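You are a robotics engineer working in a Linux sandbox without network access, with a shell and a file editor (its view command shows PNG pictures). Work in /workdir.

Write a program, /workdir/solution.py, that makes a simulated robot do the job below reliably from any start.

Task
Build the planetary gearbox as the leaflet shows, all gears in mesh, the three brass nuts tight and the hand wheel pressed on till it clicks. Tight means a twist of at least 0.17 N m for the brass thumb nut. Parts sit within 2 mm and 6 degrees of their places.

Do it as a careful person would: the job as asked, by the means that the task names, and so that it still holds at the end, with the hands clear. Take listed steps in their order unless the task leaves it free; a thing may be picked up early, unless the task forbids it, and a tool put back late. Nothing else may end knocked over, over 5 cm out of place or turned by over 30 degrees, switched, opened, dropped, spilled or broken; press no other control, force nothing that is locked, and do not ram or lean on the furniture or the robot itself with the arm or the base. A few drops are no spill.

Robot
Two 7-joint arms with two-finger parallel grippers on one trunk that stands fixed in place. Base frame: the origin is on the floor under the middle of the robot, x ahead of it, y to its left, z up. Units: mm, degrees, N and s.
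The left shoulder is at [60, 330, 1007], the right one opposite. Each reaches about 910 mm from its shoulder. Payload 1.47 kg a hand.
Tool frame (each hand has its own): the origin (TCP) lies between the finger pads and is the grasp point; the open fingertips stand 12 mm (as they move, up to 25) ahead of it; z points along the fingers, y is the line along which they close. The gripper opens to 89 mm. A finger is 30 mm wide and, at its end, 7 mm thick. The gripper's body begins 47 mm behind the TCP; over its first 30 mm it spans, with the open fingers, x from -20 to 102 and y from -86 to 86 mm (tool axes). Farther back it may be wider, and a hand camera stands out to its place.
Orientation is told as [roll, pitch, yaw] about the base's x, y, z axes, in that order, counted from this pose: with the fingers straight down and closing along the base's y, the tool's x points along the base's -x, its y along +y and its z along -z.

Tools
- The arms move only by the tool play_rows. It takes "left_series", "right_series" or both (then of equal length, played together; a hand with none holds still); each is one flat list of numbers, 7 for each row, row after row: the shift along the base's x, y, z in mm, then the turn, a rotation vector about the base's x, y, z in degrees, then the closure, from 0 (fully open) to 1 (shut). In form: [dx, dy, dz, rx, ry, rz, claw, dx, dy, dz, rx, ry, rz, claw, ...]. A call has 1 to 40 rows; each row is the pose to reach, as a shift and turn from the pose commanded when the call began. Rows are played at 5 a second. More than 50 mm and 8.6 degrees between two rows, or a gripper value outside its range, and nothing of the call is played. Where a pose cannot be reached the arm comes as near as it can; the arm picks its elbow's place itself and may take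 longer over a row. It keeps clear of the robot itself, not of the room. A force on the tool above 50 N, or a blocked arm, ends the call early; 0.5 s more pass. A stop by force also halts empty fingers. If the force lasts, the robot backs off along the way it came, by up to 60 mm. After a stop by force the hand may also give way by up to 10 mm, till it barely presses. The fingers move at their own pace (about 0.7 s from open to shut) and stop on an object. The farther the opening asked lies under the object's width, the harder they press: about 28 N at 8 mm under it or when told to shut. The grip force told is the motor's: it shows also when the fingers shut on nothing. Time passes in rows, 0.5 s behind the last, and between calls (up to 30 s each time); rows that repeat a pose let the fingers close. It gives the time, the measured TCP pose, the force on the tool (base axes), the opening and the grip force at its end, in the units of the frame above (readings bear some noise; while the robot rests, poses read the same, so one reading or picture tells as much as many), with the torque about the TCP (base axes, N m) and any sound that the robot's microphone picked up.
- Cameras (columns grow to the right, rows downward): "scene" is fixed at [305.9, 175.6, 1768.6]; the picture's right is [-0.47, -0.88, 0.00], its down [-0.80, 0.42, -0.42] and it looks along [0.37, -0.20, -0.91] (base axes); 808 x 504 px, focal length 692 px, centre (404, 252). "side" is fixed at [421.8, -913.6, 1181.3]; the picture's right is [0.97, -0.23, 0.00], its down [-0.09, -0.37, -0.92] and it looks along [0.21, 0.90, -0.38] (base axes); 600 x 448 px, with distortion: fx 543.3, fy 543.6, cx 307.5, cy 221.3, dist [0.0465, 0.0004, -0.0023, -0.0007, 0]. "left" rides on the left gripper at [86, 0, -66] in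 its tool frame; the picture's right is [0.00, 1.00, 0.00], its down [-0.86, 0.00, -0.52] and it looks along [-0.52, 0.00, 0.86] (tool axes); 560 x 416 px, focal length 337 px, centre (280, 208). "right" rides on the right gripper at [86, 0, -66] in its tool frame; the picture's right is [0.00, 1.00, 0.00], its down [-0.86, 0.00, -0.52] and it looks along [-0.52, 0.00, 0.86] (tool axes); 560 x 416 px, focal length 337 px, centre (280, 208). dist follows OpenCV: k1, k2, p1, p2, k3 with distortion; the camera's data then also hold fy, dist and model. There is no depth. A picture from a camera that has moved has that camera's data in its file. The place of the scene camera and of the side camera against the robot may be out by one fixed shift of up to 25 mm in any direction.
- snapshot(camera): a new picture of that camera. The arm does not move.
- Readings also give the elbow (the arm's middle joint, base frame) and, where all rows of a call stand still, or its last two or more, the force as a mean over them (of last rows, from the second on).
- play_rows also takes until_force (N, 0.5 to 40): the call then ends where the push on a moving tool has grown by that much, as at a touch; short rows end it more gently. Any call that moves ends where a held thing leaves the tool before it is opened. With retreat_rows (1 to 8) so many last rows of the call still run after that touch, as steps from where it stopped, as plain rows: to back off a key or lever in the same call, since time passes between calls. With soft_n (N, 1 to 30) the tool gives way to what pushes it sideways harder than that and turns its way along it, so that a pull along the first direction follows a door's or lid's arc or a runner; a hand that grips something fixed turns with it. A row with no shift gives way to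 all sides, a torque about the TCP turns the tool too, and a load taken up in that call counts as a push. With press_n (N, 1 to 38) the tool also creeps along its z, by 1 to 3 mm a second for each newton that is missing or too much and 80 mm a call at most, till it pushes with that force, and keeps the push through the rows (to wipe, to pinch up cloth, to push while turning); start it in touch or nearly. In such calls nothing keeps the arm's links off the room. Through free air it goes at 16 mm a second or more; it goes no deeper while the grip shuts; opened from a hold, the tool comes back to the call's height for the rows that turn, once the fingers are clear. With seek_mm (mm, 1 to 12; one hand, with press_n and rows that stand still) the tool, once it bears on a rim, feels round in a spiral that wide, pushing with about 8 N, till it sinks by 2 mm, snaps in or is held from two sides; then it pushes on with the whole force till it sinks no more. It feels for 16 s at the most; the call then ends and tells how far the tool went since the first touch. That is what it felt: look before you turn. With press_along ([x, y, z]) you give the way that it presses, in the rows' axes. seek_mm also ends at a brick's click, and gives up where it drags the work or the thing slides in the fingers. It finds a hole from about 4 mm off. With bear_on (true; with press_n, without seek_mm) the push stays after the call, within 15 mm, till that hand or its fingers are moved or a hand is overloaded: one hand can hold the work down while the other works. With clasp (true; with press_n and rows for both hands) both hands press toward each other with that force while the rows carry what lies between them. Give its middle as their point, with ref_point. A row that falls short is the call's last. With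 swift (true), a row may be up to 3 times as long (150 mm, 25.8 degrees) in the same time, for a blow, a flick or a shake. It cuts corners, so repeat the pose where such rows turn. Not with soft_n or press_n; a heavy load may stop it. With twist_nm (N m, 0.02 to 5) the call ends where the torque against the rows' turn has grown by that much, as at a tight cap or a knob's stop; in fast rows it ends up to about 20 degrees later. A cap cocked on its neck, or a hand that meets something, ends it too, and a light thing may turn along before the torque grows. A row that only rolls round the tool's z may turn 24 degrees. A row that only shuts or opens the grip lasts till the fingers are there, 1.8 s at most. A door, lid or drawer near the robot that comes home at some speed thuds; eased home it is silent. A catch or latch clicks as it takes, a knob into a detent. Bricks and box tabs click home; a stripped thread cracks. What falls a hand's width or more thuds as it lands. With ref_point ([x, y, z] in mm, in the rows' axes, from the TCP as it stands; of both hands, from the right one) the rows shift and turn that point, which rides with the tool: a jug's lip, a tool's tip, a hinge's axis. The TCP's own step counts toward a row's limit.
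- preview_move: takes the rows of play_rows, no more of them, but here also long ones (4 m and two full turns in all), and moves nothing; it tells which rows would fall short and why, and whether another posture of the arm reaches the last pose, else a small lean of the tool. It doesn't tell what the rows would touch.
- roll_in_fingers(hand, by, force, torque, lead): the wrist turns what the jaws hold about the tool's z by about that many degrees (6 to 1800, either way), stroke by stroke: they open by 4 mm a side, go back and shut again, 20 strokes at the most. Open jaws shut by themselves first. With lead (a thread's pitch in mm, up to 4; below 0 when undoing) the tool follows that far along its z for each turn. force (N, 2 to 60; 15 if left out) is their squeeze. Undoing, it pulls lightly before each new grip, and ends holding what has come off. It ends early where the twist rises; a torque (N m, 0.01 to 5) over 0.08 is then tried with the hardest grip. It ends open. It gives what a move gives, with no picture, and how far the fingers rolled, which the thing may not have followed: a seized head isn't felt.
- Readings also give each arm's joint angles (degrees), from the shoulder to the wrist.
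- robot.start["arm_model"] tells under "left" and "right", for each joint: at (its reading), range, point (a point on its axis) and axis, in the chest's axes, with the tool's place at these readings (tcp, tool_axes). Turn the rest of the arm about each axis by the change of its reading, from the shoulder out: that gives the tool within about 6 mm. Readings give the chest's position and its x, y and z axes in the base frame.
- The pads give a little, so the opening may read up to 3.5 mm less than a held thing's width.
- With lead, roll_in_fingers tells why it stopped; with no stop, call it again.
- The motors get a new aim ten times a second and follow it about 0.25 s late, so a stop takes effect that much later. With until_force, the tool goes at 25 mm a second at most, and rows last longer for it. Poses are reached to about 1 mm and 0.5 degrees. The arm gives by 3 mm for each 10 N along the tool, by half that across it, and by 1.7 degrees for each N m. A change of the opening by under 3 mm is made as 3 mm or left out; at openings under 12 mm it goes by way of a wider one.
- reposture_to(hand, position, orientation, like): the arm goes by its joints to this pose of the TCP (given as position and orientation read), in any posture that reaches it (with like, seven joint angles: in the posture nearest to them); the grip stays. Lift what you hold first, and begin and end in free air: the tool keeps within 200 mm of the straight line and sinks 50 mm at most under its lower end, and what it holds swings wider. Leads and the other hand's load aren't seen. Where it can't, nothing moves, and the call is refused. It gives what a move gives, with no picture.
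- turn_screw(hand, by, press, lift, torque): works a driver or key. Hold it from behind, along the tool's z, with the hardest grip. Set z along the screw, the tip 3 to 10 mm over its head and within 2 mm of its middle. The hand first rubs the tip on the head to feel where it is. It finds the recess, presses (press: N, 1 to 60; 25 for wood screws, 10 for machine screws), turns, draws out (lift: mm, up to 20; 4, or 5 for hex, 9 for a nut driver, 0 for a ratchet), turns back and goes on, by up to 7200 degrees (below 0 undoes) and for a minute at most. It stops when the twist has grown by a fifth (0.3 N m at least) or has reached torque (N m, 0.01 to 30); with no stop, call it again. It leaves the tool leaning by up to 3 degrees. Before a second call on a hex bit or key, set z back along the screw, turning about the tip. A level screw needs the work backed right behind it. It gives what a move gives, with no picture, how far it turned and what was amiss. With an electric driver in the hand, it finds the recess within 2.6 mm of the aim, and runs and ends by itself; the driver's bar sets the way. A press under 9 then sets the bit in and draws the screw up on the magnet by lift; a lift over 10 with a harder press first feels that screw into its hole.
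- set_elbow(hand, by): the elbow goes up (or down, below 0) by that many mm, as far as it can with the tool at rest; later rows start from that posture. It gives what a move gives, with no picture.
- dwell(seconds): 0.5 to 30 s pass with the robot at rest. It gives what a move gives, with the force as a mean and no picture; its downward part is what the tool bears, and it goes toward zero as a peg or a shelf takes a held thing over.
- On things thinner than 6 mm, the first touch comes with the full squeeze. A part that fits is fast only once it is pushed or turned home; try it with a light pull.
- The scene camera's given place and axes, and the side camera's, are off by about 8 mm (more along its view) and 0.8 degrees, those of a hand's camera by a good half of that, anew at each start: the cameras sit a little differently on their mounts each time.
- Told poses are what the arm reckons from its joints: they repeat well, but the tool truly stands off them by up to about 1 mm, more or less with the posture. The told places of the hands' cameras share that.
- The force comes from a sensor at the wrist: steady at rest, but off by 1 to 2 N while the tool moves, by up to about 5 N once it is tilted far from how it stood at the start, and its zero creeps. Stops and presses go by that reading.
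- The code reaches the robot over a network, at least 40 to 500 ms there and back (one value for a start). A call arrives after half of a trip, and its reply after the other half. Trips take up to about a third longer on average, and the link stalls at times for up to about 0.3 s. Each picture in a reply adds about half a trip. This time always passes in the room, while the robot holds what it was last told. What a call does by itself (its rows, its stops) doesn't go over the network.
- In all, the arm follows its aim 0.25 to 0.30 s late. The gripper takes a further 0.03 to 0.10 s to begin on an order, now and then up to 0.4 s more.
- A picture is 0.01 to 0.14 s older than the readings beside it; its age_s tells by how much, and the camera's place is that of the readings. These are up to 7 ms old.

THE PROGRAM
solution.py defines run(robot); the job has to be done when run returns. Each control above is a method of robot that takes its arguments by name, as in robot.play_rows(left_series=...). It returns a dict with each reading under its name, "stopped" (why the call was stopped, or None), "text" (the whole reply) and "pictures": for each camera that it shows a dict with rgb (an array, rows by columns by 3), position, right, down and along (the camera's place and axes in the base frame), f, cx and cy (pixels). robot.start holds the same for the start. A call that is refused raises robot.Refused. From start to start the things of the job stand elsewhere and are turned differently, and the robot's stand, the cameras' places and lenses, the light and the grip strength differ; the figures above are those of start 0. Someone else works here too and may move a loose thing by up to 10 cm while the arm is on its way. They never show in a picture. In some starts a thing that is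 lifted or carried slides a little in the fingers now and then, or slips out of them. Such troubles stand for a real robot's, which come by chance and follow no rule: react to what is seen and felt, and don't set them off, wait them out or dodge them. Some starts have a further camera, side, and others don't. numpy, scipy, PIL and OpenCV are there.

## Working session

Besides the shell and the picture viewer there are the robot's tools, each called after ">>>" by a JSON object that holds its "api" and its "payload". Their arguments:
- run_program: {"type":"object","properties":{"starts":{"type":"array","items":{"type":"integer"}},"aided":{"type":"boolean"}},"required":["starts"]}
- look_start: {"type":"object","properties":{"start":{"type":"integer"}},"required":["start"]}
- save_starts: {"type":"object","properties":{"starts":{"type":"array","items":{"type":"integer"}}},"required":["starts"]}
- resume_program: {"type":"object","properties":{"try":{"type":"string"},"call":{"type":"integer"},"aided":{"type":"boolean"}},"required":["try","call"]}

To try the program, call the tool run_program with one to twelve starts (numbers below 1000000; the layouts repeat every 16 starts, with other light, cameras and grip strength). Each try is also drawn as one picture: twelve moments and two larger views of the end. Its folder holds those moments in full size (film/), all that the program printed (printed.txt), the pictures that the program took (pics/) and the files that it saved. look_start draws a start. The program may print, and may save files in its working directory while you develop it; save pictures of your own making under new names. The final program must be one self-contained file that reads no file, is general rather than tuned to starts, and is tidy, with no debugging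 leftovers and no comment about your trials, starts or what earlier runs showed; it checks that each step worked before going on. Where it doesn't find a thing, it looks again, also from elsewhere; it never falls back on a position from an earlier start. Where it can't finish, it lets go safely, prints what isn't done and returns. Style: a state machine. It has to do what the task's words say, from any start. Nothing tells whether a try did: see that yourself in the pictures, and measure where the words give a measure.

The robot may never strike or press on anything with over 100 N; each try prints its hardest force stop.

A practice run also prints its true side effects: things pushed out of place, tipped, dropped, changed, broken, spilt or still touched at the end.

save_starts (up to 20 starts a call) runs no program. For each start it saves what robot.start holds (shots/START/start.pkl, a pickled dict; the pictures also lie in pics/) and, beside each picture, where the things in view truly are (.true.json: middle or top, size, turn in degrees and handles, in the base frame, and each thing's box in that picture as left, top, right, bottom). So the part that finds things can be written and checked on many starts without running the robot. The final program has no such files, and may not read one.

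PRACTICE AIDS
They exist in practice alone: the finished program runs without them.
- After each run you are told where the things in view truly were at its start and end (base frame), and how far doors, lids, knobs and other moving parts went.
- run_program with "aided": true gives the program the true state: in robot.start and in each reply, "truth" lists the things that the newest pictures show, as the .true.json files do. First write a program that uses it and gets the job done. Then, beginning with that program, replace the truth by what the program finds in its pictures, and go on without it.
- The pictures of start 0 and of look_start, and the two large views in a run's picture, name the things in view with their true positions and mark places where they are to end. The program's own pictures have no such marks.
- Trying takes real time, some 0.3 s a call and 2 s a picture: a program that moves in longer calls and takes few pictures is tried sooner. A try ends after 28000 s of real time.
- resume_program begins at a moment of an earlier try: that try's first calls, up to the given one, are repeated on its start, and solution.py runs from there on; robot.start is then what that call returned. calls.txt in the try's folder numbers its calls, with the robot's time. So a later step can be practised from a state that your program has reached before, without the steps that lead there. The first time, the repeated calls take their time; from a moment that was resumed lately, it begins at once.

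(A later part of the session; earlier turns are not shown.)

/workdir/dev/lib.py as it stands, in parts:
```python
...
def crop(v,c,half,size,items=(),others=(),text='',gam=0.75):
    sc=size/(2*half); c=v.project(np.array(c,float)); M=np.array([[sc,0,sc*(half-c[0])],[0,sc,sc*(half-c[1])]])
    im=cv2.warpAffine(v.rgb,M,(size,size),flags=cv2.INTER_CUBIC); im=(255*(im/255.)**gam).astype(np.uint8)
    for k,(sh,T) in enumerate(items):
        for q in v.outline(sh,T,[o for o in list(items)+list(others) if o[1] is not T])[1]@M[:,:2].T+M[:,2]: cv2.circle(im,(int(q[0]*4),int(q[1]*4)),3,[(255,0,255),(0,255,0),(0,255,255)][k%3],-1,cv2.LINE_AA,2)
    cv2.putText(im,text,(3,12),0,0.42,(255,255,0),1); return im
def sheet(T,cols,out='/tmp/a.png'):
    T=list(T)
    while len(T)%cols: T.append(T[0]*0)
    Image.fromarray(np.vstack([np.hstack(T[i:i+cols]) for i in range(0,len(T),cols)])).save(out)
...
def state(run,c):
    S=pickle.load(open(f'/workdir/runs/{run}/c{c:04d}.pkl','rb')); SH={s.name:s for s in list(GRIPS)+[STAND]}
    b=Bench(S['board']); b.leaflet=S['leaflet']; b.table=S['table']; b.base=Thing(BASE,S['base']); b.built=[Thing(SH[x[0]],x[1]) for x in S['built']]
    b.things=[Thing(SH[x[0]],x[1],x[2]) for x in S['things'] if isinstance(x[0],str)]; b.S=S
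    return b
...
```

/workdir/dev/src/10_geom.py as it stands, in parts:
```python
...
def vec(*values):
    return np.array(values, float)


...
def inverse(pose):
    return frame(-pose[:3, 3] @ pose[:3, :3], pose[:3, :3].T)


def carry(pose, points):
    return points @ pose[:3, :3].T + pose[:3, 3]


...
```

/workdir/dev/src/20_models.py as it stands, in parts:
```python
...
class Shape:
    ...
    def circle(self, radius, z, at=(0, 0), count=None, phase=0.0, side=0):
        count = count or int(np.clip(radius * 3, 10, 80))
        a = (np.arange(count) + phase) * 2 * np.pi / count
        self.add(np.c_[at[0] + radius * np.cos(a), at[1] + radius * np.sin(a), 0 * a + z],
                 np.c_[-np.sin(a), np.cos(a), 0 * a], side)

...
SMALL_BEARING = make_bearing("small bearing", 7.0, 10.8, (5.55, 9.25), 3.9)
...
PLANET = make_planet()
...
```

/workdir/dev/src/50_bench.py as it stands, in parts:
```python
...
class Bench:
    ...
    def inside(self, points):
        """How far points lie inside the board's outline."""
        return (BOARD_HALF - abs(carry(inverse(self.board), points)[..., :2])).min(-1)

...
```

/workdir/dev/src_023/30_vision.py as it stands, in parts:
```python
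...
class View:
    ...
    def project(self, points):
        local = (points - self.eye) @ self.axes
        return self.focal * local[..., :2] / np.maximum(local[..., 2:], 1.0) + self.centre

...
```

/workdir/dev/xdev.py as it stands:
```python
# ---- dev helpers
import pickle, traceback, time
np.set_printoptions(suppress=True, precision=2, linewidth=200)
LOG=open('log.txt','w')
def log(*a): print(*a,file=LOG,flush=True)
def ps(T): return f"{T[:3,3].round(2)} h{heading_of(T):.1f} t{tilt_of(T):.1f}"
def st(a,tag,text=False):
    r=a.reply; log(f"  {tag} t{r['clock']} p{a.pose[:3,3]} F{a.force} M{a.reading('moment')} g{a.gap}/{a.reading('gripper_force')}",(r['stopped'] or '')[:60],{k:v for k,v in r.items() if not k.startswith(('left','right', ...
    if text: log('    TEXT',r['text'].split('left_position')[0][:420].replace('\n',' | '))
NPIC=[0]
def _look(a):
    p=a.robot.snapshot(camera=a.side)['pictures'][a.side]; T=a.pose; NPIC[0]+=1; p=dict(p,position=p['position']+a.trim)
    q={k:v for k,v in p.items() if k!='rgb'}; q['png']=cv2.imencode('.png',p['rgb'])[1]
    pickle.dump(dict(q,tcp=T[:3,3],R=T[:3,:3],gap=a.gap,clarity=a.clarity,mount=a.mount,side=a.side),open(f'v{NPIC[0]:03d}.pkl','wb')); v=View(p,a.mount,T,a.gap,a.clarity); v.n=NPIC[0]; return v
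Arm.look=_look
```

```bash
cd /workdir/dev/src; cat 90_job*; cat ../xrun.py; cat ../mk.sh ../final.sh ../lg
```

```text
# ---------------------------------------------------------------- the job, as a state machine

MESH_TOLERANCE = 0.8
MOST_TROUBLES = 8
MOST_STATES = 50


class Job(Fitter):
    """Each state is a method that does its work and returns the next state."""

    def __init__(self, robot):
        super().__init__(robot)
        self.base_placed = self.checked_again = self.ending = False
        self.part = self.plan = self.pending = None
        self.keep_off, self.at_risk = [], []
        self.let_go_at = np.inf
        self.states = self.searches = 0

    @property
    def step(self):
        built = len(self.bench.built)
        return STEPS[built] if built < len(STEPS) else None

    def run(self):
        state = self.start
        while state:
            self.states += 1
            try:
                state = state()
            except Exception as trouble:
                print(f"{state.__name__}: {trouble}")
                self.troubles += 1
                state = self.finish if self.ending else self.recover
            if self.troubles > MOST_TROUBLES or self.states > MOST_STATES:
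                self.progress()
                state = None if self.ending else self.finish
        self.report()

    def progress(self):
        """A step forward gives the next one its full share of tries."""
        self.troubles = self.states = self.searches = 0
        self.keep_off, self.checked_again = [], False

    def start(self):
        self.set_up()
        self.at_risk = [thing for thing in self.bench.things if self.bench.may_fall(thing)]
        self.progress()
        return self.make_room

    def make_room(self):
        """The base stands too far off to be worked on from above; clear a nearer place for it."""
        places = work_places(self.bench, self.arms)
        if not places:
            raise Trouble("there is no place to work on the base")
        (place, crowd), start = places[0], self.bench.base.pose
        self.keep_off = [Thing(BASE, shifted(place, (start - place)[:3, 3] * share)) for share in (0, 0.35, 0.7)]
        if not crowd:
            return self.shift_base
        self.part = self.find(crowd[0])
        return self.plan_move if self.part else self.make_room

    def shift_base(self):
        bench, place = self.bench, self.keep_off[0].pose
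        self.look_around(place[:3, 3])
        if things_in_way(bench, place):
            return self.make_room
        self.plan = plan_shifting_base(bench, self.arms, place)
        if self.plan is None:
            raise Trouble("there is no way to take the base")
        self.take(self.plan)
        self.set_down(self.plan.rest)
        for arm in sorted(self.arms, key=lambda arm: arm is not self.plan.arm):
            self.trim_arm(arm)
        self.base_placed, self.plan = True, None
        self.progress()
        return self.choose

    def find(self, thing):
        """The thing as it lies now; if it has gone, the bench around is looked over."""
        found = self.inspect(thing)
        self.misses = 0 if found else self.misses + 1
        if found is None:
            self.look_around(thing.middle)
        return found

    def secure(self):
        """Move a part that may creep off the table's edge to a safe place."""
        thing = self.at_risk.pop()
        self.part = thing in self.bench.things and self.find(thing)
        self.plan = self.part and plan_moving(self.bench, self.arms, self.part)
        return self.move_part if self.plan else self.choose

    def choose(self):
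        """Find a part for the next step, and a way to get it to its seat."""
        bench = self.bench
        if not self.base_placed:
            return self.make_room
        if self.at_risk:
            return self.secure
        if self.pending or not self.step:
            return self.pending or self.finish
        parts = bench.loose(self.step.shape)
        if not parts:
            return self.search
        self.part = self.find(min(parts, key=lambda part: norm(part.middle - bench.base.middle) + 200 * part.doubt))
        if self.part is None:
            return self.choose
        self.plan = plan_fitting(bench, self.arms, self.part, self.step)
        return self.fetch if self.plan else self.plan_move

    def search(self):
        """Look the whole bench over again, each time from other places."""
        self.searches += 1
        if self.searches > 3:
            return self.finish
        shift = (-55, 50, -100)[self.searches - 1]
        update(self.bench, [view for arm in self.arms for view in self.survey_views(arm, shift)])
        self.look_around(self.bench.base.middle)
        return self.review

    def plan_move(self):
        """Plan to set the part down where it is easier to take, or else to get a neighbour out of its way."""
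        bench, part = self.bench, self.part
        for takers in (arms_for(bench, self.arms, self.step) if self.base_placed else [], []):
            self.plan = plan_moving(bench, self.arms, part, self.keep_off, takers)
            if self.plan:
                return self.move_part
        neighbours = sorted((thing for thing in bench.things if thing.shape in GRIPS and thing is not part),
                            key=lambda thing: norm(thing.middle - part.middle) - thing.shape.radius)
        for neighbour in neighbours[:3]:
            neighbour = neighbour in bench.things and self.find(neighbour)
            self.plan = neighbour and plan_moving(bench, self.arms, neighbour,
                                                  self.keep_off + [Thing(part.shape, part.pose, 60)])
            if self.plan:
                return self.move_part
        raise Trouble(f"there is no way to take the {part.shape.name}")

    def move_part(self):
        """Move a part; if it was upright already, its place was no good, so it does not come back there."""
        thing = self.plan.thing
        if tilt_of(thing.pose) < 5:
            self.keep_off.append(Thing(thing.shape, thing.pose))
        self.take(self.plan)
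        self.set_down(self.plan.rest)
        return self.choose

    def fetch(self):
        for arm in self.arms:
            arm.sounds = ""
        self.take(self.plan)
        return self.fit_part

    def fit_part(self):
        if self.step.shape is NUT:
            self.start_nut(self.plan.seat)
        else:
            self.let_go_at = self.insert(self.step, self.plan.seat)
        return self.check

    def check(self):
        """See that the part sits in its place; push it if it stands proud, take it again if it lies wrong."""
        bench, step, arm, seat = self.bench, self.step, self.plan.arm, self.plan.seat
        views = self.seat_views(arm, step.shape, seat)
        match = self.sight_seated(step, seat, views)
        pose = inverse(bench.base.pose) @ match.pose
        rise, pose[2, 3] = pose[2, 3] - step.height, step.height
        if not match.likely or tilt_of(pose) > 8 or abs(norm(pose[:2, 3]) - norm(seat[:2, 3])) > 4:
            raise Trouble(f"the {step.shape.name} is not in its place")
        if step.shape not in (NUT, WHEEL) and rise > (7 if self.let_go_at < 1.5 else 1.2):
            if all(self.push(step, level_pose(pose), rise, force) > 1.5 for force in (10, 20)):
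                bench.add(step.shape, match.pose)
                raise Trouble(f"the {step.shape.name} stands proud")
            views = self.seat_views(arm, step.shape, level_pose(pose))
        bench.built.append(Thing(step.shape, level_pose(pose)))
        self.sight_floating(views[-1])
        self.last_looks, self.plan = [(arm, view) for view in views], None
        self.pending = {NUT: self.tighten_nut, WHEEL: self.press}.get(step.shape)
        self.progress()
        return self.mesh_planets if self.step and self.step.shape is RING else self.choose

    def mesh_planets(self):
        """Set the three planets so that the ring can drop over them."""
        planets = top_stage(self.bench)[1]
        for attempt in range(6):
            if max(map(clash_with_ring, planets)) < MESH_TOLERANCE + 0.06 * attempt:
                break
            self.true_up(max(planets, key=off_station))
        return self.choose

    def tighten_nut(self):
        """A nut that comes tight early may be cocked, so then its height is felt."""
        nut, step = self.bench.built[-1], STEPS[len(self.bench.built) - 1]
        home = shifted(nut.pose, UP * (step.height - NUT_TRAVEL - nut.pose[2, 3]))
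        rolled, nut.pose = self.tighten(nut), home
        if rolled < FULL_RUN and self.push(step, home, NUT_TRAVEL, 5) > NUT_TRAVEL / 2:
            raise Trouble("the nut is stuck above the cover")
        self.pending = None
        return self.choose

    def press(self):
        self.press_wheel(self.bench.built[-1])
        self.pending = None
        return self.choose

    def recover(self):
        """Free the hands, see how things lie, and take the step up again."""
        bench = self.bench
        if bench is None or not bench.things and not bench.built:
            return self.start
        places = [arm.pose[:3, 3] * FLAT + UP * bench.level for arm in self.arms
                  if norm(arm.aim[:3, 3] - arm.rest_pose()[:3, 3]) > 30]
        self.free_hands()
        self.locate_base()
        for place in places:
            self.look_around(place)
        lost = self.plan and self.plan.thing.shape
        if self.base_placed and lost in TINTS and bench.lacks(lost):
            return self.search_gearbox
        return self.review

    def search_gearbox(self):
        """A part has got lost on its way; it may lie on the gearbox, even in its seat."""
        bench, shape = self.bench, self.plan.thing.shape
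        match = self.find_on_gearbox(shape)
        if match is None:
            return self.search
        pose = inverse(bench.base.pose) @ match.pose
        for seat in seats_for(bench, self.step) if shape is self.step.shape and not self.checked_again else []:
            miss = inverse(seat) @ pose
            if (norm(miss[:2, 3]) < 4 and miss[2, 3] < self.step.entry - self.step.height + 3 and tilt_of(miss) < 8
                    and abs(heading_of(miss)) < (shape.period or 15) / 2):
                self.checked_again, self.let_go_at, self.plan.seat = True, np.inf, seat
                return self.check
        bench.add(shape, match.pose)
        return self.review

    def review(self):
        """Measure again how the gears stand before going on."""
        if floating(self.bench):
            self.sight_floating(self.view_from_above(self.nearest_arm(self.bench.base.middle)))
        return self.mesh_planets if self.step and self.step.shape is RING else self.choose

    def finish(self):
        """Let go of what is held, and take the hands clear."""
        self.ending = True
        if self.bench:
            self.free_hands()
            for arm in self.arms:
                self.park(arm)
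        return None

    def report(self):
        built = self.bench.built if self.bench else []
        undone = [f"the {built[-1].shape.name} is not fast"] if self.pending else []
        undone += [f"the {step.shape.name} is not fitted" for step in STEPS[len(built):]]
        print("Not done: " + "; ".join(undone) if undone else "The gearbox is built.")


def run(robot):
    Job(robot).run()
# ---- dev: counting, checkpoints, tracing
import base64, zlib
SHAPES={s.name:s for s in list(GRIPS)+[STAND]}
class Counted:
    def __init__(s,r): s.r=r; s.n=0; s.clock=0; s.start=r.start; s.Refused=r.Refused
    def __getattr__(s,k):
        f=getattr(s.r,k)
        def g(**kw):
            x=f(**kw); s.n+=1; s.clock=x.get("clock",s.clock); return x
        return g
def pk_thing(t): return (t.shape.name if t.shape.name in SHAPES else (t.shape.height,t.shape.skin),t.pose,t.doubt)
def un_thing(x):
    if isinstance(x[0],str): return Thing(SHAPES[x[0]],x[1],x[2])
    s=Shape('clutter',x[0][0]); s.skin=x[0][1]; return Thing(s,x[1],x[2])
def checkpoint(w,tag,**more):
    b=w.bench; L=w.load
    S=dict(n=w.robot.n,tag=tag,board=b.board,leaflet=b.leaflet,table=b.table,base=b.base.pose,built=[pk_thing(t) for t in b.built],things=[pk_thing(t) for t in b.things],
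      arms=[(a.mount,a.camera,a.aim,a.opening,a.shoulder,a.trim,a.clarity) for a in w.arms],load=L and (w.arms.index(L.arm),L.shape.name,L.held),npic=NPIC[0],**more)
    pickle.dump(S,open(f'c{w.robot.n:04d}.pkl','wb')); log(f'CHECK {w.robot.n} t{w.robot.clock:.0f} {tag}')
def restore(w,S):
    b=w.bench=Bench(S['board']); b.leaflet=S['leaflet']; b.table=S['table']; b.base=Thing(BASE,S['base']); b.built=[un_thing(x) for x in S['built']]; b.things=[un_thing(x) for x in S['things']]
    for a,x in zip(w.arms,S['arms']): a.mount,a.camera,a.aim,a.opening,a.shoulder,a.trim,a.clarity=(*x,1.0)[:7]
    if S['load']: w.load=Load(w.arms[S['load'][0]],SHAPES[S['load'][1]],S['load'][2])
    w.robot.n=S['n']; NPIC[0]=S['npic']
def prepare(robot):
    if 'RESUME' in globals():
        robot.start['pictures']=RESUME['pictures']; robot.start.setdefault('arm_model',RESUME['arm_model']); robot.start.setdefault('chest position',RESUME['chest'])
    else: pickle.dump({k:v for k,v in robot.start.items() if k!='pictures'},open('start.pkl','wb'))
    return Counted(robot)
def after(cls,name,f):
    old=getattr(cls,name)
    def new(s,*a,**k):
        r=old(s,*a,**k); f(s,r,*a,**k); return r
    setattr(cls,name,new)
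def hs(h): return f"{h[:3,3].round(2)} p{np.degrees(np.arctan2(h[0,2],-h[2,2])):.1f} r{np.degrees(np.arcsin(h[1,2])):.1f} h{np.degrees(np.arctan2(-h[1,0],h[0,0])):.1f}"
def _played(a,r,poses,*_,**k):
    if a.reply['stopped'] or not r: st(a,'!stop' if a.reply['stopped'] else '!short'); log('     ',(a.reply['stopped'] or '')[:150] if 'changed' not in (a.reply['stopped'] or '') else '',(a.pose-poses[-1])[:3,3].round(1))
after(Arm,'play',_played)
after(Fitter,'grip',lambda w,r,a,sh,h: log(f'  grip {sh.name} {a.side} g{a.gap} F{a.force}',hs(w.load.held)))
after(Load,'sight',lambda L,r,v: log(f'  held v{v.n}',hs(L.held),f'{support(L.shape,v.tool@L.held,[v]):.2f}'))
after(Fitter,'sight_gearbox',lambda w,r,V,o=(): log('  box',[v.n for v in V],ps(w.bench.base.pose),f'{support(gearbox_shape(w.bench),w.bench.base.pose,V,o):.2f}'))
after(Arm,'settle',lambda a,r,g,*_: log('  settled',(a.pose-g)[:3,3].round(2)))
after(Fitter,'lower',lambda w,r,s,m,seat: log(f'  lowered {r:.1f} lat',(inverse(w.bench.base.pose)@w.load.pose-seat)[:2,3].round(1),'mouth',(m-seat)[:2,3].round(1),f'{wrap(heading_of(m)-heading_of(seat)):.1f} F',w.load.arm.force))
after(Worker,'inspect',lambda w,r,t: log(f'  inspect {t.shape.name} v{NPIC[0]}',r and ps(r.pose)))
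after(Fitter,'sight_seated',lambda w,r,s,seat,V: log(f'  SEATED {s.shape.name} v{NPIC[0]}',(inverse(w.bench.base.pose)@r.pose-seat)[:3,3].round(1),f'h{wrap(heading_of(inverse(w.bench.base.pose)@r.pose)-heading_of(seat)):.1f} t{tilt_of(r.pose):.1f} s{r.support:.2f} f{r.fill:.2f} d{r.discord:.1f}'))
after(Load,'sight_at_rest',lambda L,r,v: log(f'  held0 v{v.n}',hs(L.held),f'{support(L.shape,v.tool@L.held,[v]):.2f}'))
after(Fitter,'find_on_gearbox',lambda w,r,s: log(f'  ONBOX {s.name} v{NPIC[0]}',r and (ps(inverse(w.bench.base.pose)@r.pose),round(r.support,2),round(r.fill,2))))
after(Fitter,'bring',lambda w,r,g: norm(w.load.arm.force)>(3.5 if w.load.shape is not BASE else 99) and st(w.load.arm,'!brought'))
after(Fitter,'tighten',lambda w,r,n: log(f'  TIGHT {r}'))
after(Worker,'calibrate_hand',lambda w,r,a: log(f'  clarity {a.side} {a.clarity:.2f} level {w.bench.level:.2f}'))
def _second_touch(w,r,wheel):
    a=w.nearest_arm(w.bench.base.middle); a.shift(-UP*25); a.shift(-UP*30,stride=1,until_force=4); st(a,f'WHEEL foot {a.pose[2,3]-FINGERS_SHUT-WHEEL.height-w.bench.level:.1f}'); a.shift(UP*40,stride=8)
after(Fitter,'press_wheel',_second_touch)
after(Fitter,'sight_floating',lambda w,r,v: log(f'  float v{v.n}',' '.join(f"{x.pose[:2,3].round(1)}"+(f"c{clash_with_ring(x):.1f}/{off_station(x):.1f}" if x.shape is PLANET else f'h{wrap(heading_of(x.pose),120):.1f}') for x in floating(w.bench))))
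after(Fitter,'push',lambda w,r,*a: log(f'  pushed {r:.1f}'))
after(Fitter,'trim_arm',lambda w,r,a: log('  trim',a.side,a.trim))
after(Worker,'set_up',lambda w,r: log('  things',' '.join(f'{t.shape.name[:2]}{t.shape.name.split()[-1][:2]}{t.middle[0]:.0f},{t.middle[1]:.0f}'+(f't{tilt_of(t.pose):.0f}' if tilt_of(t.pose)>3 else '') for t in w.bench.things)))
def _took(a,r,reply):
    if 'fingers rolled' in reply or 'heard' in reply: st(a,'*')
after(Arm,'took',_took)
STATES='start make_room shift_base secure choose search plan_move move_part fetch fit_part check mesh_planets tighten_nut press recover search_gearbox review finish'.split()
CAP=[3200]
def traced(name):
    old=getattr(Job,name)
    def new(w):
        if w.bench and name!='start':
            p=w.plan; checkpoint(w,name+(' '+w.step.shape.name if len(w.bench.built)<len(STEPS) else ''),state=name,placed=w.base_placed,keep=[pk_thing(t) for t in w.keep_off],
              plan=p and (w.arms.index(p.arm),w.bench.things.index(p.thing) if p.thing in w.bench.things else None,p.tool,p.seat,p.rest),part=w.bench.things.index(w.part) if w.part in w.bench.things else None)
        if w.robot.clock>CAP[0] and name!='finish': log('CAP'); return w.finish
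        try: return old(w)
        except Trouble as e: log('TROUBLE',name,e,[round(a.reading('joint angles')[2]) for a in w.arms]); raise
        except Exception as e: log('TROUBLE!',name,traceback.format_exc()); raise
    new.__name__=name; setattr(Job,name,new)
def run(robot):
    for n in STATES: traced(n)
    try:
        w=Job(prepare(robot))
        if 'RESUME' in globals():
            S=RESUME; restore(w,S); T=w.bench.things; p=S['plan']; w.base_placed=S['placed']; w.keep_off=[un_thing(x) for x in S['keep']]
            w.plan=p and Plan(0,w.arms[p[0]],Thing(w.step.shape,np.eye(4)) if p[1] is None else T[p[1]],*p[2:]); w.part=None if S['part'] is None else T[S['part']]
            w.start=getattr(w,S['state']); w.pending=w.start if S['state'] in ('tighten_nut','press') else None
        if 'experiment' in globals(): experiment(w)
        else: w.run()
    except Exception: log(traceback.format_exc()); print('EXC')
#!/bin/sh
# mk.sh [-r runs/NNN_startS/cXXXX.pkl] expfiles : build a dev solution.py
cd /workdir/dev; R=""
if [ "$1" = "-r" ]; then python3 - "$2" > /tmp/resume.py <<'P'
import sys,pickle,base64,zlib,numpy as np
S=pickle.load(open('/workdir/runs/'+sys.argv[1],'rb')); s=pickle.load(open('/workdir/shots/0/start.pkl','rb'))
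S['pictures']={c:dict(s['pictures'][c],rgb=np.zeros((8,8,3),np.uint8)) for c in ('left','right')}; S['arm_model']=s['arm_model']; S['chest']=s['chest position']
print("import pickle,zlib,base64\nRESUME=pickle.loads(zlib.decompress(base64.b64decode(%r)))"%base64.b64encode(zlib.compress(pickle.dumps(S))))
print('resume at',S['n'],S['tag'],file=sys.stderr)
P
R=/tmp/resume.py; shift; shift; fi
cat src/*.py xdev.py xrun.py $R "$@" > ../solution.py; python3 -c "compile(open('/workdir/solution.py').read(),'s','exec')"
#!/bin/sh
# final.sh [out] : join the sources into the finished program
python3 - "${1:-/workdir/solution.py}" <<'P'
import glob,sys
parts=[open(f).read().strip('\n') for f in sorted(glob.glob('/workdir/dev/src/*.py'))]
s=parts[0]+'\n\n'+'\n\n\n'.join(parts[1:])+'\n'
compile(s,'s','exec'); open(sys.argv[1],'w').write(s)
P
#!/bin/sh
# lg run from to : compact log between CHECK numbers
awk -v a="${2:-0}" -v b="${3:-99999}" '/^CHECK/{n=$2} n>=a&&n<=b' /workdir/runs/$1/log.txt | grep -v -E "${X:-^  box|settled|^       |^  held|^  grip}" | sed -e 's/stopped in row [0-9]* ([a-z]* hand): the force on the tool change.*/touch/' -e 's/  */ /g' -e 's/\[ /[/g' -e 's/ \]/]/g' | cut -c1-${W:-170}
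```

```bash
cd /workdir/dev; grep -n "TROUBLE" ../runs/025_start*/log.txt | cut -c1-170; grep -h -E "TIGHT|WHEEL foot" ../runs/025_start*/log.txt | cut -c1-40 | tr '\n' ';'
```

```text
../runs/025_start64/log.txt:97:TROUBLE fetch the planet is no longer where it was [12, -1]
../runs/025_start65/log.txt:35:TROUBLE fit_part the right arm did not get through [11, 11]
../runs/025_start65/log.txt:59:TROUBLE check the large bearing is not in its place [8, -2]
../runs/025_start67/log.txt:389:TROUBLE tighten_nut the nut has not come tight [12, 1]
../runs/025_start69/log.txt:322:TROUBLE fetch the small bearing is no longer where it was [-9, 18]
../runs/025_start69/log.txt:427:TROUBLE move_part the nut is no longer where it was [-55, -10]
../runs/025_start69/log.txt:435:TROUBLE move_part the nut is no longer where it was [45, -4]
../runs/025_start69/log.txt:443:TROUBLE move_part the nut is no longer where it was [29, -14]
../runs/025_start70/log.txt:38:TROUBLE move_part the right arm did not get through [-4, -13]
../runs/025_start70/log.txt:321:TROUBLE fit_part the right arm did not get through [11, 14]
../runs/025_start70/log.txt:467:TROUBLE fit_part the right arm did not get through [0, 8]
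../runs/025_start71/log.txt:220:TROUBLE fetch the hand met something on its way to the planet [26, 2]
../runs/025_start71/log.txt:231:TROUBLE fetch the hand met something on its way to the planet [37, -1]
../runs/025_start71/log.txt:242:TROUBLE fetch the hand met something on its way to the planet [16, -3]
../runs/025_start71/log.txt:253:TROUBLE fetch the hand met something on its way to the planet [19, -4]
../runs/025_start71/log.txt:264:TROUBLE fetch the hand met something on its way to the planet [37, -5]
../runs/025_start71/log.txt:275:TROUBLE fetch the hand met something on its way to the planet [12, -5]
../runs/025_start71/log.txt:286:TROUBLE fetch the hand met something on its way to the planet [35, -5]
../runs/025_start71/log.txt:297:TROUBLE fetch the hand met something on its way to the planet [26, -6]
../runs/025_start71/log.txt:308:TROUBLE fetch the hand met something on its way to the planet [29, -6]
../runs/025_start73/log.txt:292:TROUBLE move_part the small bearing is no longer where it was [24, -12]
../runs/025_start75/log.txt:3:TROUBLE start the left arm did not get through [9, -5]
../runs/025_start79/log.txt:26:TROUBLE fit_part the left arm did not get through [43, -9]
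../runs/025_start79/log.txt:331:TROUBLE fetch the hand met something on its way to the small bearing [-5, 49]
../runs/025_start79/log.txt:342:TROUBLE fetch the hand met something on its way to the small bearing [-5, 30]
../runs/025_start79/log.txt:353:TROUBLE fetch the hand met something on its way to the small bearing [-5, 42]
../runs/025_start79/log.txt:364:TROUBLE fetch the hand met something on its way to the small bearing [-5, 27]
../runs/025_start79/log.txt:401:TROUBLE move_part the right arm did not get through [9, 51]
  TIGHT 1724.0;  TIGHT 1708.0;  TIGHT 1687.0;  WHEEL foot 101.1 t2305.2 p[615.3  -24.;  TIGHT 1707.0;  TIGHT 1.0;  TIGHT 1699.0;  WHEEL foot 100.9 t2068.9 p[621.6  -69.;  TIGHT 1739.0;  TIGHT 1662.0;  TIGHT 1704.0;  WHEEL foot 101.3 t2619.7 p[634.1   35.;  TIGHT 1725.0;  TIGHT 1911.0;  TIGHT 1689.0;  WHEEL foot 101.3 t2301.1 p[616.1   14.;  TIGHT 1739.0;  TIGHT 1689.0;  TIGHT 1713.0;  WHEEL foot 100.7 t1994.3 p[627.8  -19.;  TIGHT 1724.0;  TIGHT 1673.0;  TIGHT 1689.0;  WHEEL foot 100.9 t2519.3 p[597.9   56.;  TIGHT 1755.0;  TIGHT 1671.0;  TIGHT 1738.0;  WHEEL foot 101.0 t1950.7 p[615.3   17.;  TIGHT 1708.0;  TIGHT 1672.0;  TIGHT 1704.0;  WHEEL foot 100.6 t2260.5 p[617.5  -32.;  TIGHT 1755.0;  TIGHT 1707.0;
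```

```bash
cd /workdir/dev; cat lib.py; cat xdev.py; grep CHECK ../runs/025_start79/log.txt | tail -40 | tr '\n' ';'
```

```text
"""dev: load the sources as one module"""
import glob,pickle,sys,os,time,json
for _f in sorted(glob.glob('/workdir/dev/src/*.py')): exec(compile(open(_f).read(),_f,'exec'))
from PIL import Image
np.set_printoptions(suppress=True,precision=2,linewidth=200)
def lv(f,mount=None):
    p=pickle.load(open(f,'rb'))
    if 'png' in p: p['rgb']=cv2.imdecode(p['png'],1)
    return View(p,p.get('mount') if mount is None else mount,frame(p['tcp'],p['R']) if 'tcp' in p else None,p.get('gap',0),p.get('clarity',1.0))
def ps(T): return f"{T[:3,3].round(2)} h{heading_of(T):.1f} t{tilt_of(T):.1f}"
def crop(v,c,half,size,items=(),others=(),text='',gam=0.75):
    sc=size/(2*half); c=v.project(np.array(c,float)); M=np.array([[sc,0,sc*(half-c[0])],[0,sc,sc*(half-c[1])]])
    im=cv2.warpAffine(v.rgb,M,(size,size),flags=cv2.INTER_CUBIC); im=(255*(im/255.)**gam).astype(np.uint8)
    for k,(sh,T) in enumerate(items):
        for q in v.outline(sh,T,[o for o in list(items)+list(others) if o[1] is not T])[1]@M[:,:2].T+M[:,2]: cv2.circle(im,(int(q[0]*4),int(q[1]*4)),3,[(255,0,255),(0,255,0),(0,255,255)][k%3],-1,cv2.LINE_AA,2)
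    cv2.putText(im,text,(3,12),0,0.42,(255,255,0),1); return im
def sheet(T,cols,out='/tmp/a.png'):
    T=list(T)
    while len(T)%cols: T.append(T[0]*0)
    Image.fromarray(np.vstack([np.hstack(T[i:i+cols]) for i in range(0,len(T),cols)])).save(out)
def truth(i):
    T={}
    for f in glob.glob(f'/workdir/shots/{i%16}/pics/*.true.json'):
        d=json.load(open(f)); d=d if isinstance(d,list) else [x for x in d.values() if isinstance(x,list)][0]
        for t in d: T[(t['name'],tuple(t['centre']))]=t
    return sorted(T.values(),key=lambda t:t['name']!='gearbox base')
NAMES={'gearbox base':BASE,'large bearing':LARGE_BEARING,'output carrier':OUTPUT_CARRIER,'middle carrier':MIDDLE_CARRIER,'planet gear':PLANET,'ring gear':RING,'input sun gear':SUN,'gearbox cover':COVER,'small bearing':SMALL_BEARING,'shaft spacer':SPACER}
def survey(s):
    """bench and views of a saved survey"""
    d=f'/workdir/runs/014_start{s}'
    if not os.path.exists(d): d=f'/workdir/runs/013_start{s}'
    S=pickle.load(open(d+'/S.pkl','rb')); b=Bench(S['board']); b.leaflet=S['leaflet']; b.base=Thing(BASE,S['right']['base']); V=[]
    b.board[2,3]=b.base.pose[2,3]; b.leaflet[2,3]=b.board[2,3]-14
    if not os.path.exists(d+'/S2.pkl'):
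        for side in ('left','right'):
            C=[lv(f'{d}/v{n:03d}.pkl',np.eye(4)) for n in S[side]['cal']]
            for v in C: read(b,v)
            M=[find_base(b,v,b.base.pose[:3,3],45,(-12,0,12),[0]).pose for v in C]; P=b.base.pose
            P,S[side]['mount']=calibrate(C,M,shifted(P,UP*((754 if '013' in d else S[side]['base'][2,3]+2)-P[2,3])),True); b.follow_base(P)
        V=[lv(f'{d}/v{n:03d}.pkl',S[side]['mount']) for side in ('left','right') for n in S[side]['cal']+S[side]['sur']]
        B=fit(BOARD,b.board,V,vec(10,10,.01,.01,.01,2),(10,7,5,3,2))
        pickle.dump((S,B,B@inverse(b.board)@b.leaflet,b.base.pose),open(d+'/S2.pkl','wb'))
    S,b.board,b.leaflet,b.base.pose=pickle.load(open(d+'/S2.pkl','rb'))
    V=[lv(f'{d}/v{n:03d}.pkl',S[side]['mount']) for side in ('left','right') for n in S[side]['cal']+S[side]['sur']]
    U=[v for k,v in enumerate(V) if k%9>4]
    for v in U: read(b,v)
    b.table=table_around(b,U)
    for v in V: read(b,v)
    return b,V
def state(run,c):
    S=pickle.load(open(f'/workdir/runs/{run}/c{c:04d}.pkl','rb')); SH={s.name:s for s in list(GRIPS)+[STAND]}
    b=Bench(S['board']); b.leaflet=S['leaflet']; b.table=S['table']; b.base=Thing(BASE,S['base']); b.built=[Thing(SH[x[0]],x[1]) for x in S['built']]
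    b.things=[Thing(SH[x[0]],x[1],x[2]) for x in S['things'] if isinstance(x[0],str)]; b.S=S
    return b
def rv(run,n): return lv(f'/workdir/runs/{run}/v{n:03d}.pkl')
import re
def loads(run):
    """(shape, held at grip, [view numbers]) from a log"""
    SH={s.name:s for s in GRIPS}; out=[]
    for l in open(f'/workdir/runs/{run}/log.txt'):
        m=re.match(r'\s+grip (.*?) (left|right) g\S+ F\[[^]]*\] \[([-\d\. ]+)\] p([-\d.]+) r([-\d.]+) h([-\d.]+)',l)
        if m:
            p,r,h=map(float,m.groups()[3:]); z=unit(vec(np.tan(np.radians(p)),np.tan(np.radians(r)),-1)); x=vec(np.cos(np.radians(h)),-np.sin(np.radians(h)),0); x=unit(x-z*(x@z))
            out.append((SH[m.group(1)],frame(np.array(m.group(3).split(),float),np.c_[x,np.cross(z,x),z]),[]))
        m=re.match(r'\s+held v(\d+)',l)
        if m and out: out[-1][2].append(int(m.group(1)))
    return out
class FakeRobot:
    start=pickle.load(open('/workdir/shots/0/start.pkl','rb'))
def arms_of(b):
    A=[Arm(FakeRobot,s) for s in ('left','right')]
    for a,x in zip(A,b.S['arms']): a.mount,a.camera,a.aim,a.opening,a.shoulder,a.trim,a.clarity=(*x,1.0)[:7]
    return A
def inspected(run,n):
    """bench, thing, views of the close look that ended with view n"""
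    last=None
    for l in open(f'/workdir/runs/{run}/log.txt'):
        m=re.match(r'CHECK (\d+)',l)
        if m: last=int(m.group(1))
        m=re.match(rf'\s+inspect (.*) v{n} \[([-\d. ]+)\]',l)
        if m: p=np.array(m.group(2).split(),float); break
    b=state(run,min(int(f[-8:-4]) for f in glob.glob(f'/workdir/runs/{run}/c0*.pkl') if int(f[-8:-4])>last)); V=[rv(run,n-1),rv(run,n)]
    for v in V: read(b,v)
    return b,min(b.things,key=lambda t:norm(t.pose[:3,3]-p)),V
# ---- dev helpers
import pickle, traceback, time
np.set_printoptions(suppress=True, precision=2, linewidth=200)
LOG=open('log.txt','w')
def log(*a): print(*a,file=LOG,flush=True)
def ps(T): return f"{T[:3,3].round(2)} h{heading_of(T):.1f} t{tilt_of(T):.1f}"
def st(a,tag,text=False):
    r=a.reply; log(f"  {tag} t{r['clock']} p{a.pose[:3,3]} F{a.force} M{a.reading('moment')} g{a.gap}/{a.reading('gripper_force')}",(r['stopped'] or '')[:60],{k:v for k,v in r.items() if not k.startswith(('left','right','chest','stopped','text','clock','pict','truth','arm_model'))} or '')
    if text: log('    TEXT',r['text'].split('left_position')[0][:420].replace('\n',' | '))
NPIC=[0]
def _look(a):
    p=a.robot.snapshot(camera=a.side)['pictures'][a.side]; T=a.pose; NPIC[0]+=1; p=dict(p,position=p['position']+a.trim)
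    q={k:v for k,v in p.items() if k!='rgb'}; q['png']=cv2.imencode('.png',p['rgb'])[1]
    pickle.dump(dict(q,tcp=T[:3,3],R=T[:3,:3],gap=a.gap,clarity=a.clarity,mount=a.mount,side=a.side),open(f'v{NPIC[0]:03d}.pkl','wb')); v=View(p,a.mount,T,a.gap,a.clarity); v.n=NPIC[0]; return v
Arm.look=_look
CHECK 585 t1504 recover small bearing;CHECK 593 t1523 review small bearing;CHECK 595 t1528 choose small bearing;CHECK 599 t1537 fetch small bearing;CHECK 605 t1548 fit_part small bearing;CHECK 613 t1572 check small bearing;CHECK 626 t1596 choose nut;CHECK 631 t1612 plan_move nut;CHECK 631 t1612 move_part nut;CHECK 639 t1643 recover nut;CHECK 649 t1666 search_gearbox nut;CHECK 655 t1682 search nut;CHECK 677 t1746 review nut;CHECK 677 t1746 choose nut;CHECK 681 t1755 fetch nut;CHECK 687 t1765 fit_part nut;CHECK 697 t1792 check nut;CHECK 701 t1800 choose nut;CHECK 701 t1800 tighten_nut nut;CHECK 710 t1950 choose nut;CHECK 714 t1959 plan_move nut;CHECK 714 t1959 move_part nut;CHECK 724 t1978 choose nut;CHECK 728 t1986 fetch nut;CHECK 734 t1997 fit_part nut;CHECK 748 t2036 check nut;CHECK 752 t2043 choose nut;CHECK 752 t2043 tighten_nut nut;CHECK 761 t2183 choose nut;CHECK 761 t2183 search nut;CHECK 784 t2246 review nut;CHECK 784 t2246 choose nut;CHECK 784 t2246 search nut;CHECK 806 t2300 review nut;CHECK 806 t2300 choose nut;CHECK 806 t2300 search nut;CHECK 829 t2361 review nut;CHECK 829 t2361 choose nut;CHECK 829 t2361 search nut;CHECK 829 t2361 finish nut;
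```

```bash
cd /workdir/dev; X="^  box|settled" W=230 ./lg 025_start79 626 650; echo ------; X="^  box|settled" W=230 ./lg 025_start79 555 586 | head -60; head -12 ../runs/025_start79/log.txt | cut -c1-600
```

```text
CHECK 626 t1596 choose nut
 inspect nut v204 [514.99 27.47 753.8] h-71.5 t180.0
CHECK 631 t1612 plan_move nut
CHECK 631 t1612 move_part nut
 grip nut right g23.6 F[-1. 0. 0.] [-2.66 0.01 19.31] p-120.2 r-0.1 h48.8
 held0 v206 [-2.92 -0.06 18.83] p-120.2 r-0.0 h48.9 0.74
 !stop t1643.1 p[555.3 40. 810.01] F[-0.7 -0.5 -0.1] M[0.03, -0.1, 0.07] g13.9/0.0 stopped in row 17 (right hand): the held thing left the tool 
 stopped in row 17 (right hand): the held thing left the tool; the commanded pose is now the measured one [-34.8 -4.6 13.4]
TROUBLE move_part the right arm did not get through [9, 51]
CHECK 639 t1643 recover nut
 * t1644.0 p[482.9 483.9 997.4] F[0.8 0.3 -0.2] M[-0.06, 0.12, 0.01] g88.8/0.0 {'heard': 'thud, thud'}
CHECK 649 t1666 search_gearbox nut
 ONBOX nut v211 None
------
CHECK 558 t1434 choose small bearing
 inspect small bearing v179 [537.52 -96.96 739.6] h7.3 t0.0
CHECK 562 t1442 fetch small bearing
 !stop t1452.2 p[533.4 -95.6 779.11] F[-0.2 -1.2 1.9] M[0.01, -0.06, -0.02] g30.0/0.0 touch
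 [0.4 0.6 12.]
TROUBLE fetch the hand met something on its way to the small bearing [-5, 42]
CHECK 565 t1452 recover small bearing
CHECK 575 t1474 review small bearing
 float v184 [0.9 -1.4]h-44.1
CHECK 577 t1478 choose small bearing
 inspect small bearing v186 [537.82 -96.98 739.6] h7.3 t0.0
CHECK 581 t1488 fetch small bearing
 !stop t1503.5 p[533.5 -95.9 778.91] F[0.1 -1.3 2.2] M[0.05, -0.07, -0.01] g30.4/0.0 touch
 [0.2 0.6 11.8]
TROUBLE fetch the hand met something on its way to the small bearing [-5, 27]
CHECK 585 t1504 recover small bearing
  !stop t47.5 p[ 585.5 -131.6  778.3] F[0.  0.6 0.4] M[-0.09, 0.0, 0.0] g0.0/18.6 stopped in row 17 (left hand): the force on the tool changed 
       [-0.9 -0.  13.4]
  clarity left 0.85 level 753.50
  !stop t107.5 p[665.5 -61.1 778.4] F[-0.3  0.   0.7] M[-0.01, 0.0, 0.0] g0.0/22.8 stopped in row 17 (right hand): the force on the tool change 
       [ 0.5  0.3 14.8]
  clarity right 0.90 level 753.60
  things riri777,-33 riri777,93 ouca726,-276 mica564,-271 hawh654,-528 nunu618,-437 plpl595,135 plpl688,82 plpl605,-19 plpl777,191 plpl703,18 nunu539,-460t42 plpl638,173 smbe540,-96 coco791,-480 stst788,-305 labe540,-161t34 insu665,-447 spsp799,-129 nunu515,28t180
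CHECK 50 t125 make_room large bearing
CHECK 50 t125 shift_base large bearing
  grip base right g80.8 F[-0.6 -1.9  0.7] [-5.14 -0.07 44.02] p-0.1 r0.1 h0.1
  held0 v22 [-5.03 -0.24 44.46] p-0.1 r0.2 h0.1 0.64
  !stop t179.0 p[ 646.5 -117.7  798.3] F[ 0.3  0.6 -8.2] M[-0.1, -0.02, 0.01] g80.8/27.3 stopped in row 10 (right hand): the force on the tool change 
```

```bash
cd /workdir/dev; sed -n 375,412p ../runs/025_start67/log.txt | cut -c1-330
```

```text
       [-0.1  0.9  5.5]
  !short t1544.8 p[599.1  -29.   869.49] F[-3.4  0.3  4.8] M[-0.02, 0.25, 0.01] g23.2/24.0  
       [-0.2  0.4 -0.5]
CHECK 577 t1549 check nut
  box [189] [622.78 -70.14 753.69] h0.2 t0.0 0.67
  float v189 
  SEATED nut v189 [-0.2  0.3 -1.1] h0.0 t2.0 s0.83 f0.92 d0.4
  float v189 
CHECK 581 t1556 choose nut
CHECK 581 t1556 tighten_nut nut
  box [190] [622.69 -69.76 754.86] h-0.1 t0.0 0.54
  settled [-0.1   0.17  0.06]
  * t1631.7 p[599.5  -29.4  866.29] F[ 0.6 -0.4 -0.3] M[0.07, 0.11, -0.02] g36.1/0.1  {'fingers rolled': 1070.0, 'strokes': 7}
  * t1688.5 p[599.5  -29.5  864.09] F[ 0.7 -0.1 -0.4] M[0.01, 0.12, -0.01] g36.3/0.1 it turns too hard, or the strokes slip, at about 0.24 N m {'fingers rolled': 569.0, 'strokes': 6}
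TROUBLE tighten_nut the nut has not come tight [12, 1]
CHECK 590 t1691 recover nut
  box [191] [622.62 -69.75 753.49] h0.2 t0.0 0.75
CHECK 598 t1704 review nut
CHECK 598 t1704 choose nut
CHECK 598 t1704 tighten_nut nut
  box [194] [622.91 -69.45 754.58] h0.0 t0.0 0.50
  settled [0.28 0.21 0.34]
  * t1732.0 p[599.8  -29.2  868.39] F[ 1.  -0.4 -0.3] M[0.08, 0.17, -0.01] g35.6/0.0 the twist at the wrist rose to the torque asked for {'fingers rolled': 1.0, 'strokes': 2}
  TIGHT 1.0
  box [195] [622.78 -69.66 754.4 ] h-0.0 t0.0 0.53
  settled [-0.05 -0.31  0.39]
  !stop t1745.3 p[599.6  -28.9  872.29] F[ 0.3 -0.7  0.4] M[0.07, 0.12, 0.0] g0.0/23.2 stopped in row 18 (right hand): the force on the tool change 
       [0.  0.5 4.9]
  pushed 0.4
CHECK 610 t1747 choose nut
  inspect nut v197 [ 639.82 -388.    753.6 ] h2.1 t0.0
CHECK 614 t1756 fetch nut
  grip nut right g23.9 F[ 0.8  0.2 -0.2] [ 0.25  0.01 30.79] p0.1 r-0.1 h15.1
  held0 v199 [-0.63  0.59 30.77] p0.1 r-0.1 h15.1 0.75
CHECK 620 t1766 fit_part nut
  held v200 [-0.62 -0.1  30.72] p0.1 r-0.2 h15.1 0.68
  box [200] [622.46 -69.42 754.  ] h0.4 t0.0 0.54
  settled [ 0.11 -0.14 -0.24]
```

```bash
cd /workdir/dev; ./py <<'E'
T=[]
for run,c,ns in (('025_start79',562,(178,179,180)),('025_start71',None,(117,118,119))):
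    if c is None: c=sorted(int(f[-8:-4]) for f in glob.glob(f'/workdir/runs/{run}/c0*.pkl'))[-3]
    b=state(run,c); print(run,ps(b.board))
    tgt=min(b.things,key=lambda t:abs(b.inside(t.middle))+ (0 if t.shape in (PLANET,SMALL_BEARING) else 99))
    print(tgt.shape.name,tgt.middle,b.inside(tgt.middle))
    for n in ns:
        v=rv(run,n); loc=carry(inverse(b.board),tgt.middle); p=carry(b.board,vec(-147,loc[1],0))
        im=crop(v,p,70,420,text=f'{run} v{n} eye {(v.eye-p).round()}')
        sc=420/140; cc=v.project(p)
        for dx,z,col in ((0,0,(255,0,255)),(3,0,(0,255,0)),(3,-14,(0,255,255))):
            for y in np.arange(-30,31,10):
                q=(v.project(carry(b.board,vec(-147-dx,loc[1]+y,z)))-cc)*sc+210
                cv2.circle(im,(int(q[0]),int(q[1])),2,col,-1)
        T.append(im)
sheet(T,3)
E
```

```text
025_start79 [ 699.26 -170.83  753.6 ] h-0.1 t0.0
small bearing [537.52 -96.96 743.1 ] -14.849527833144748
025_start71 [700.04 -70.38 753.7 ] h0.3 t0.0
planet [637.6 267.  745.2] -20.732162992770952
```

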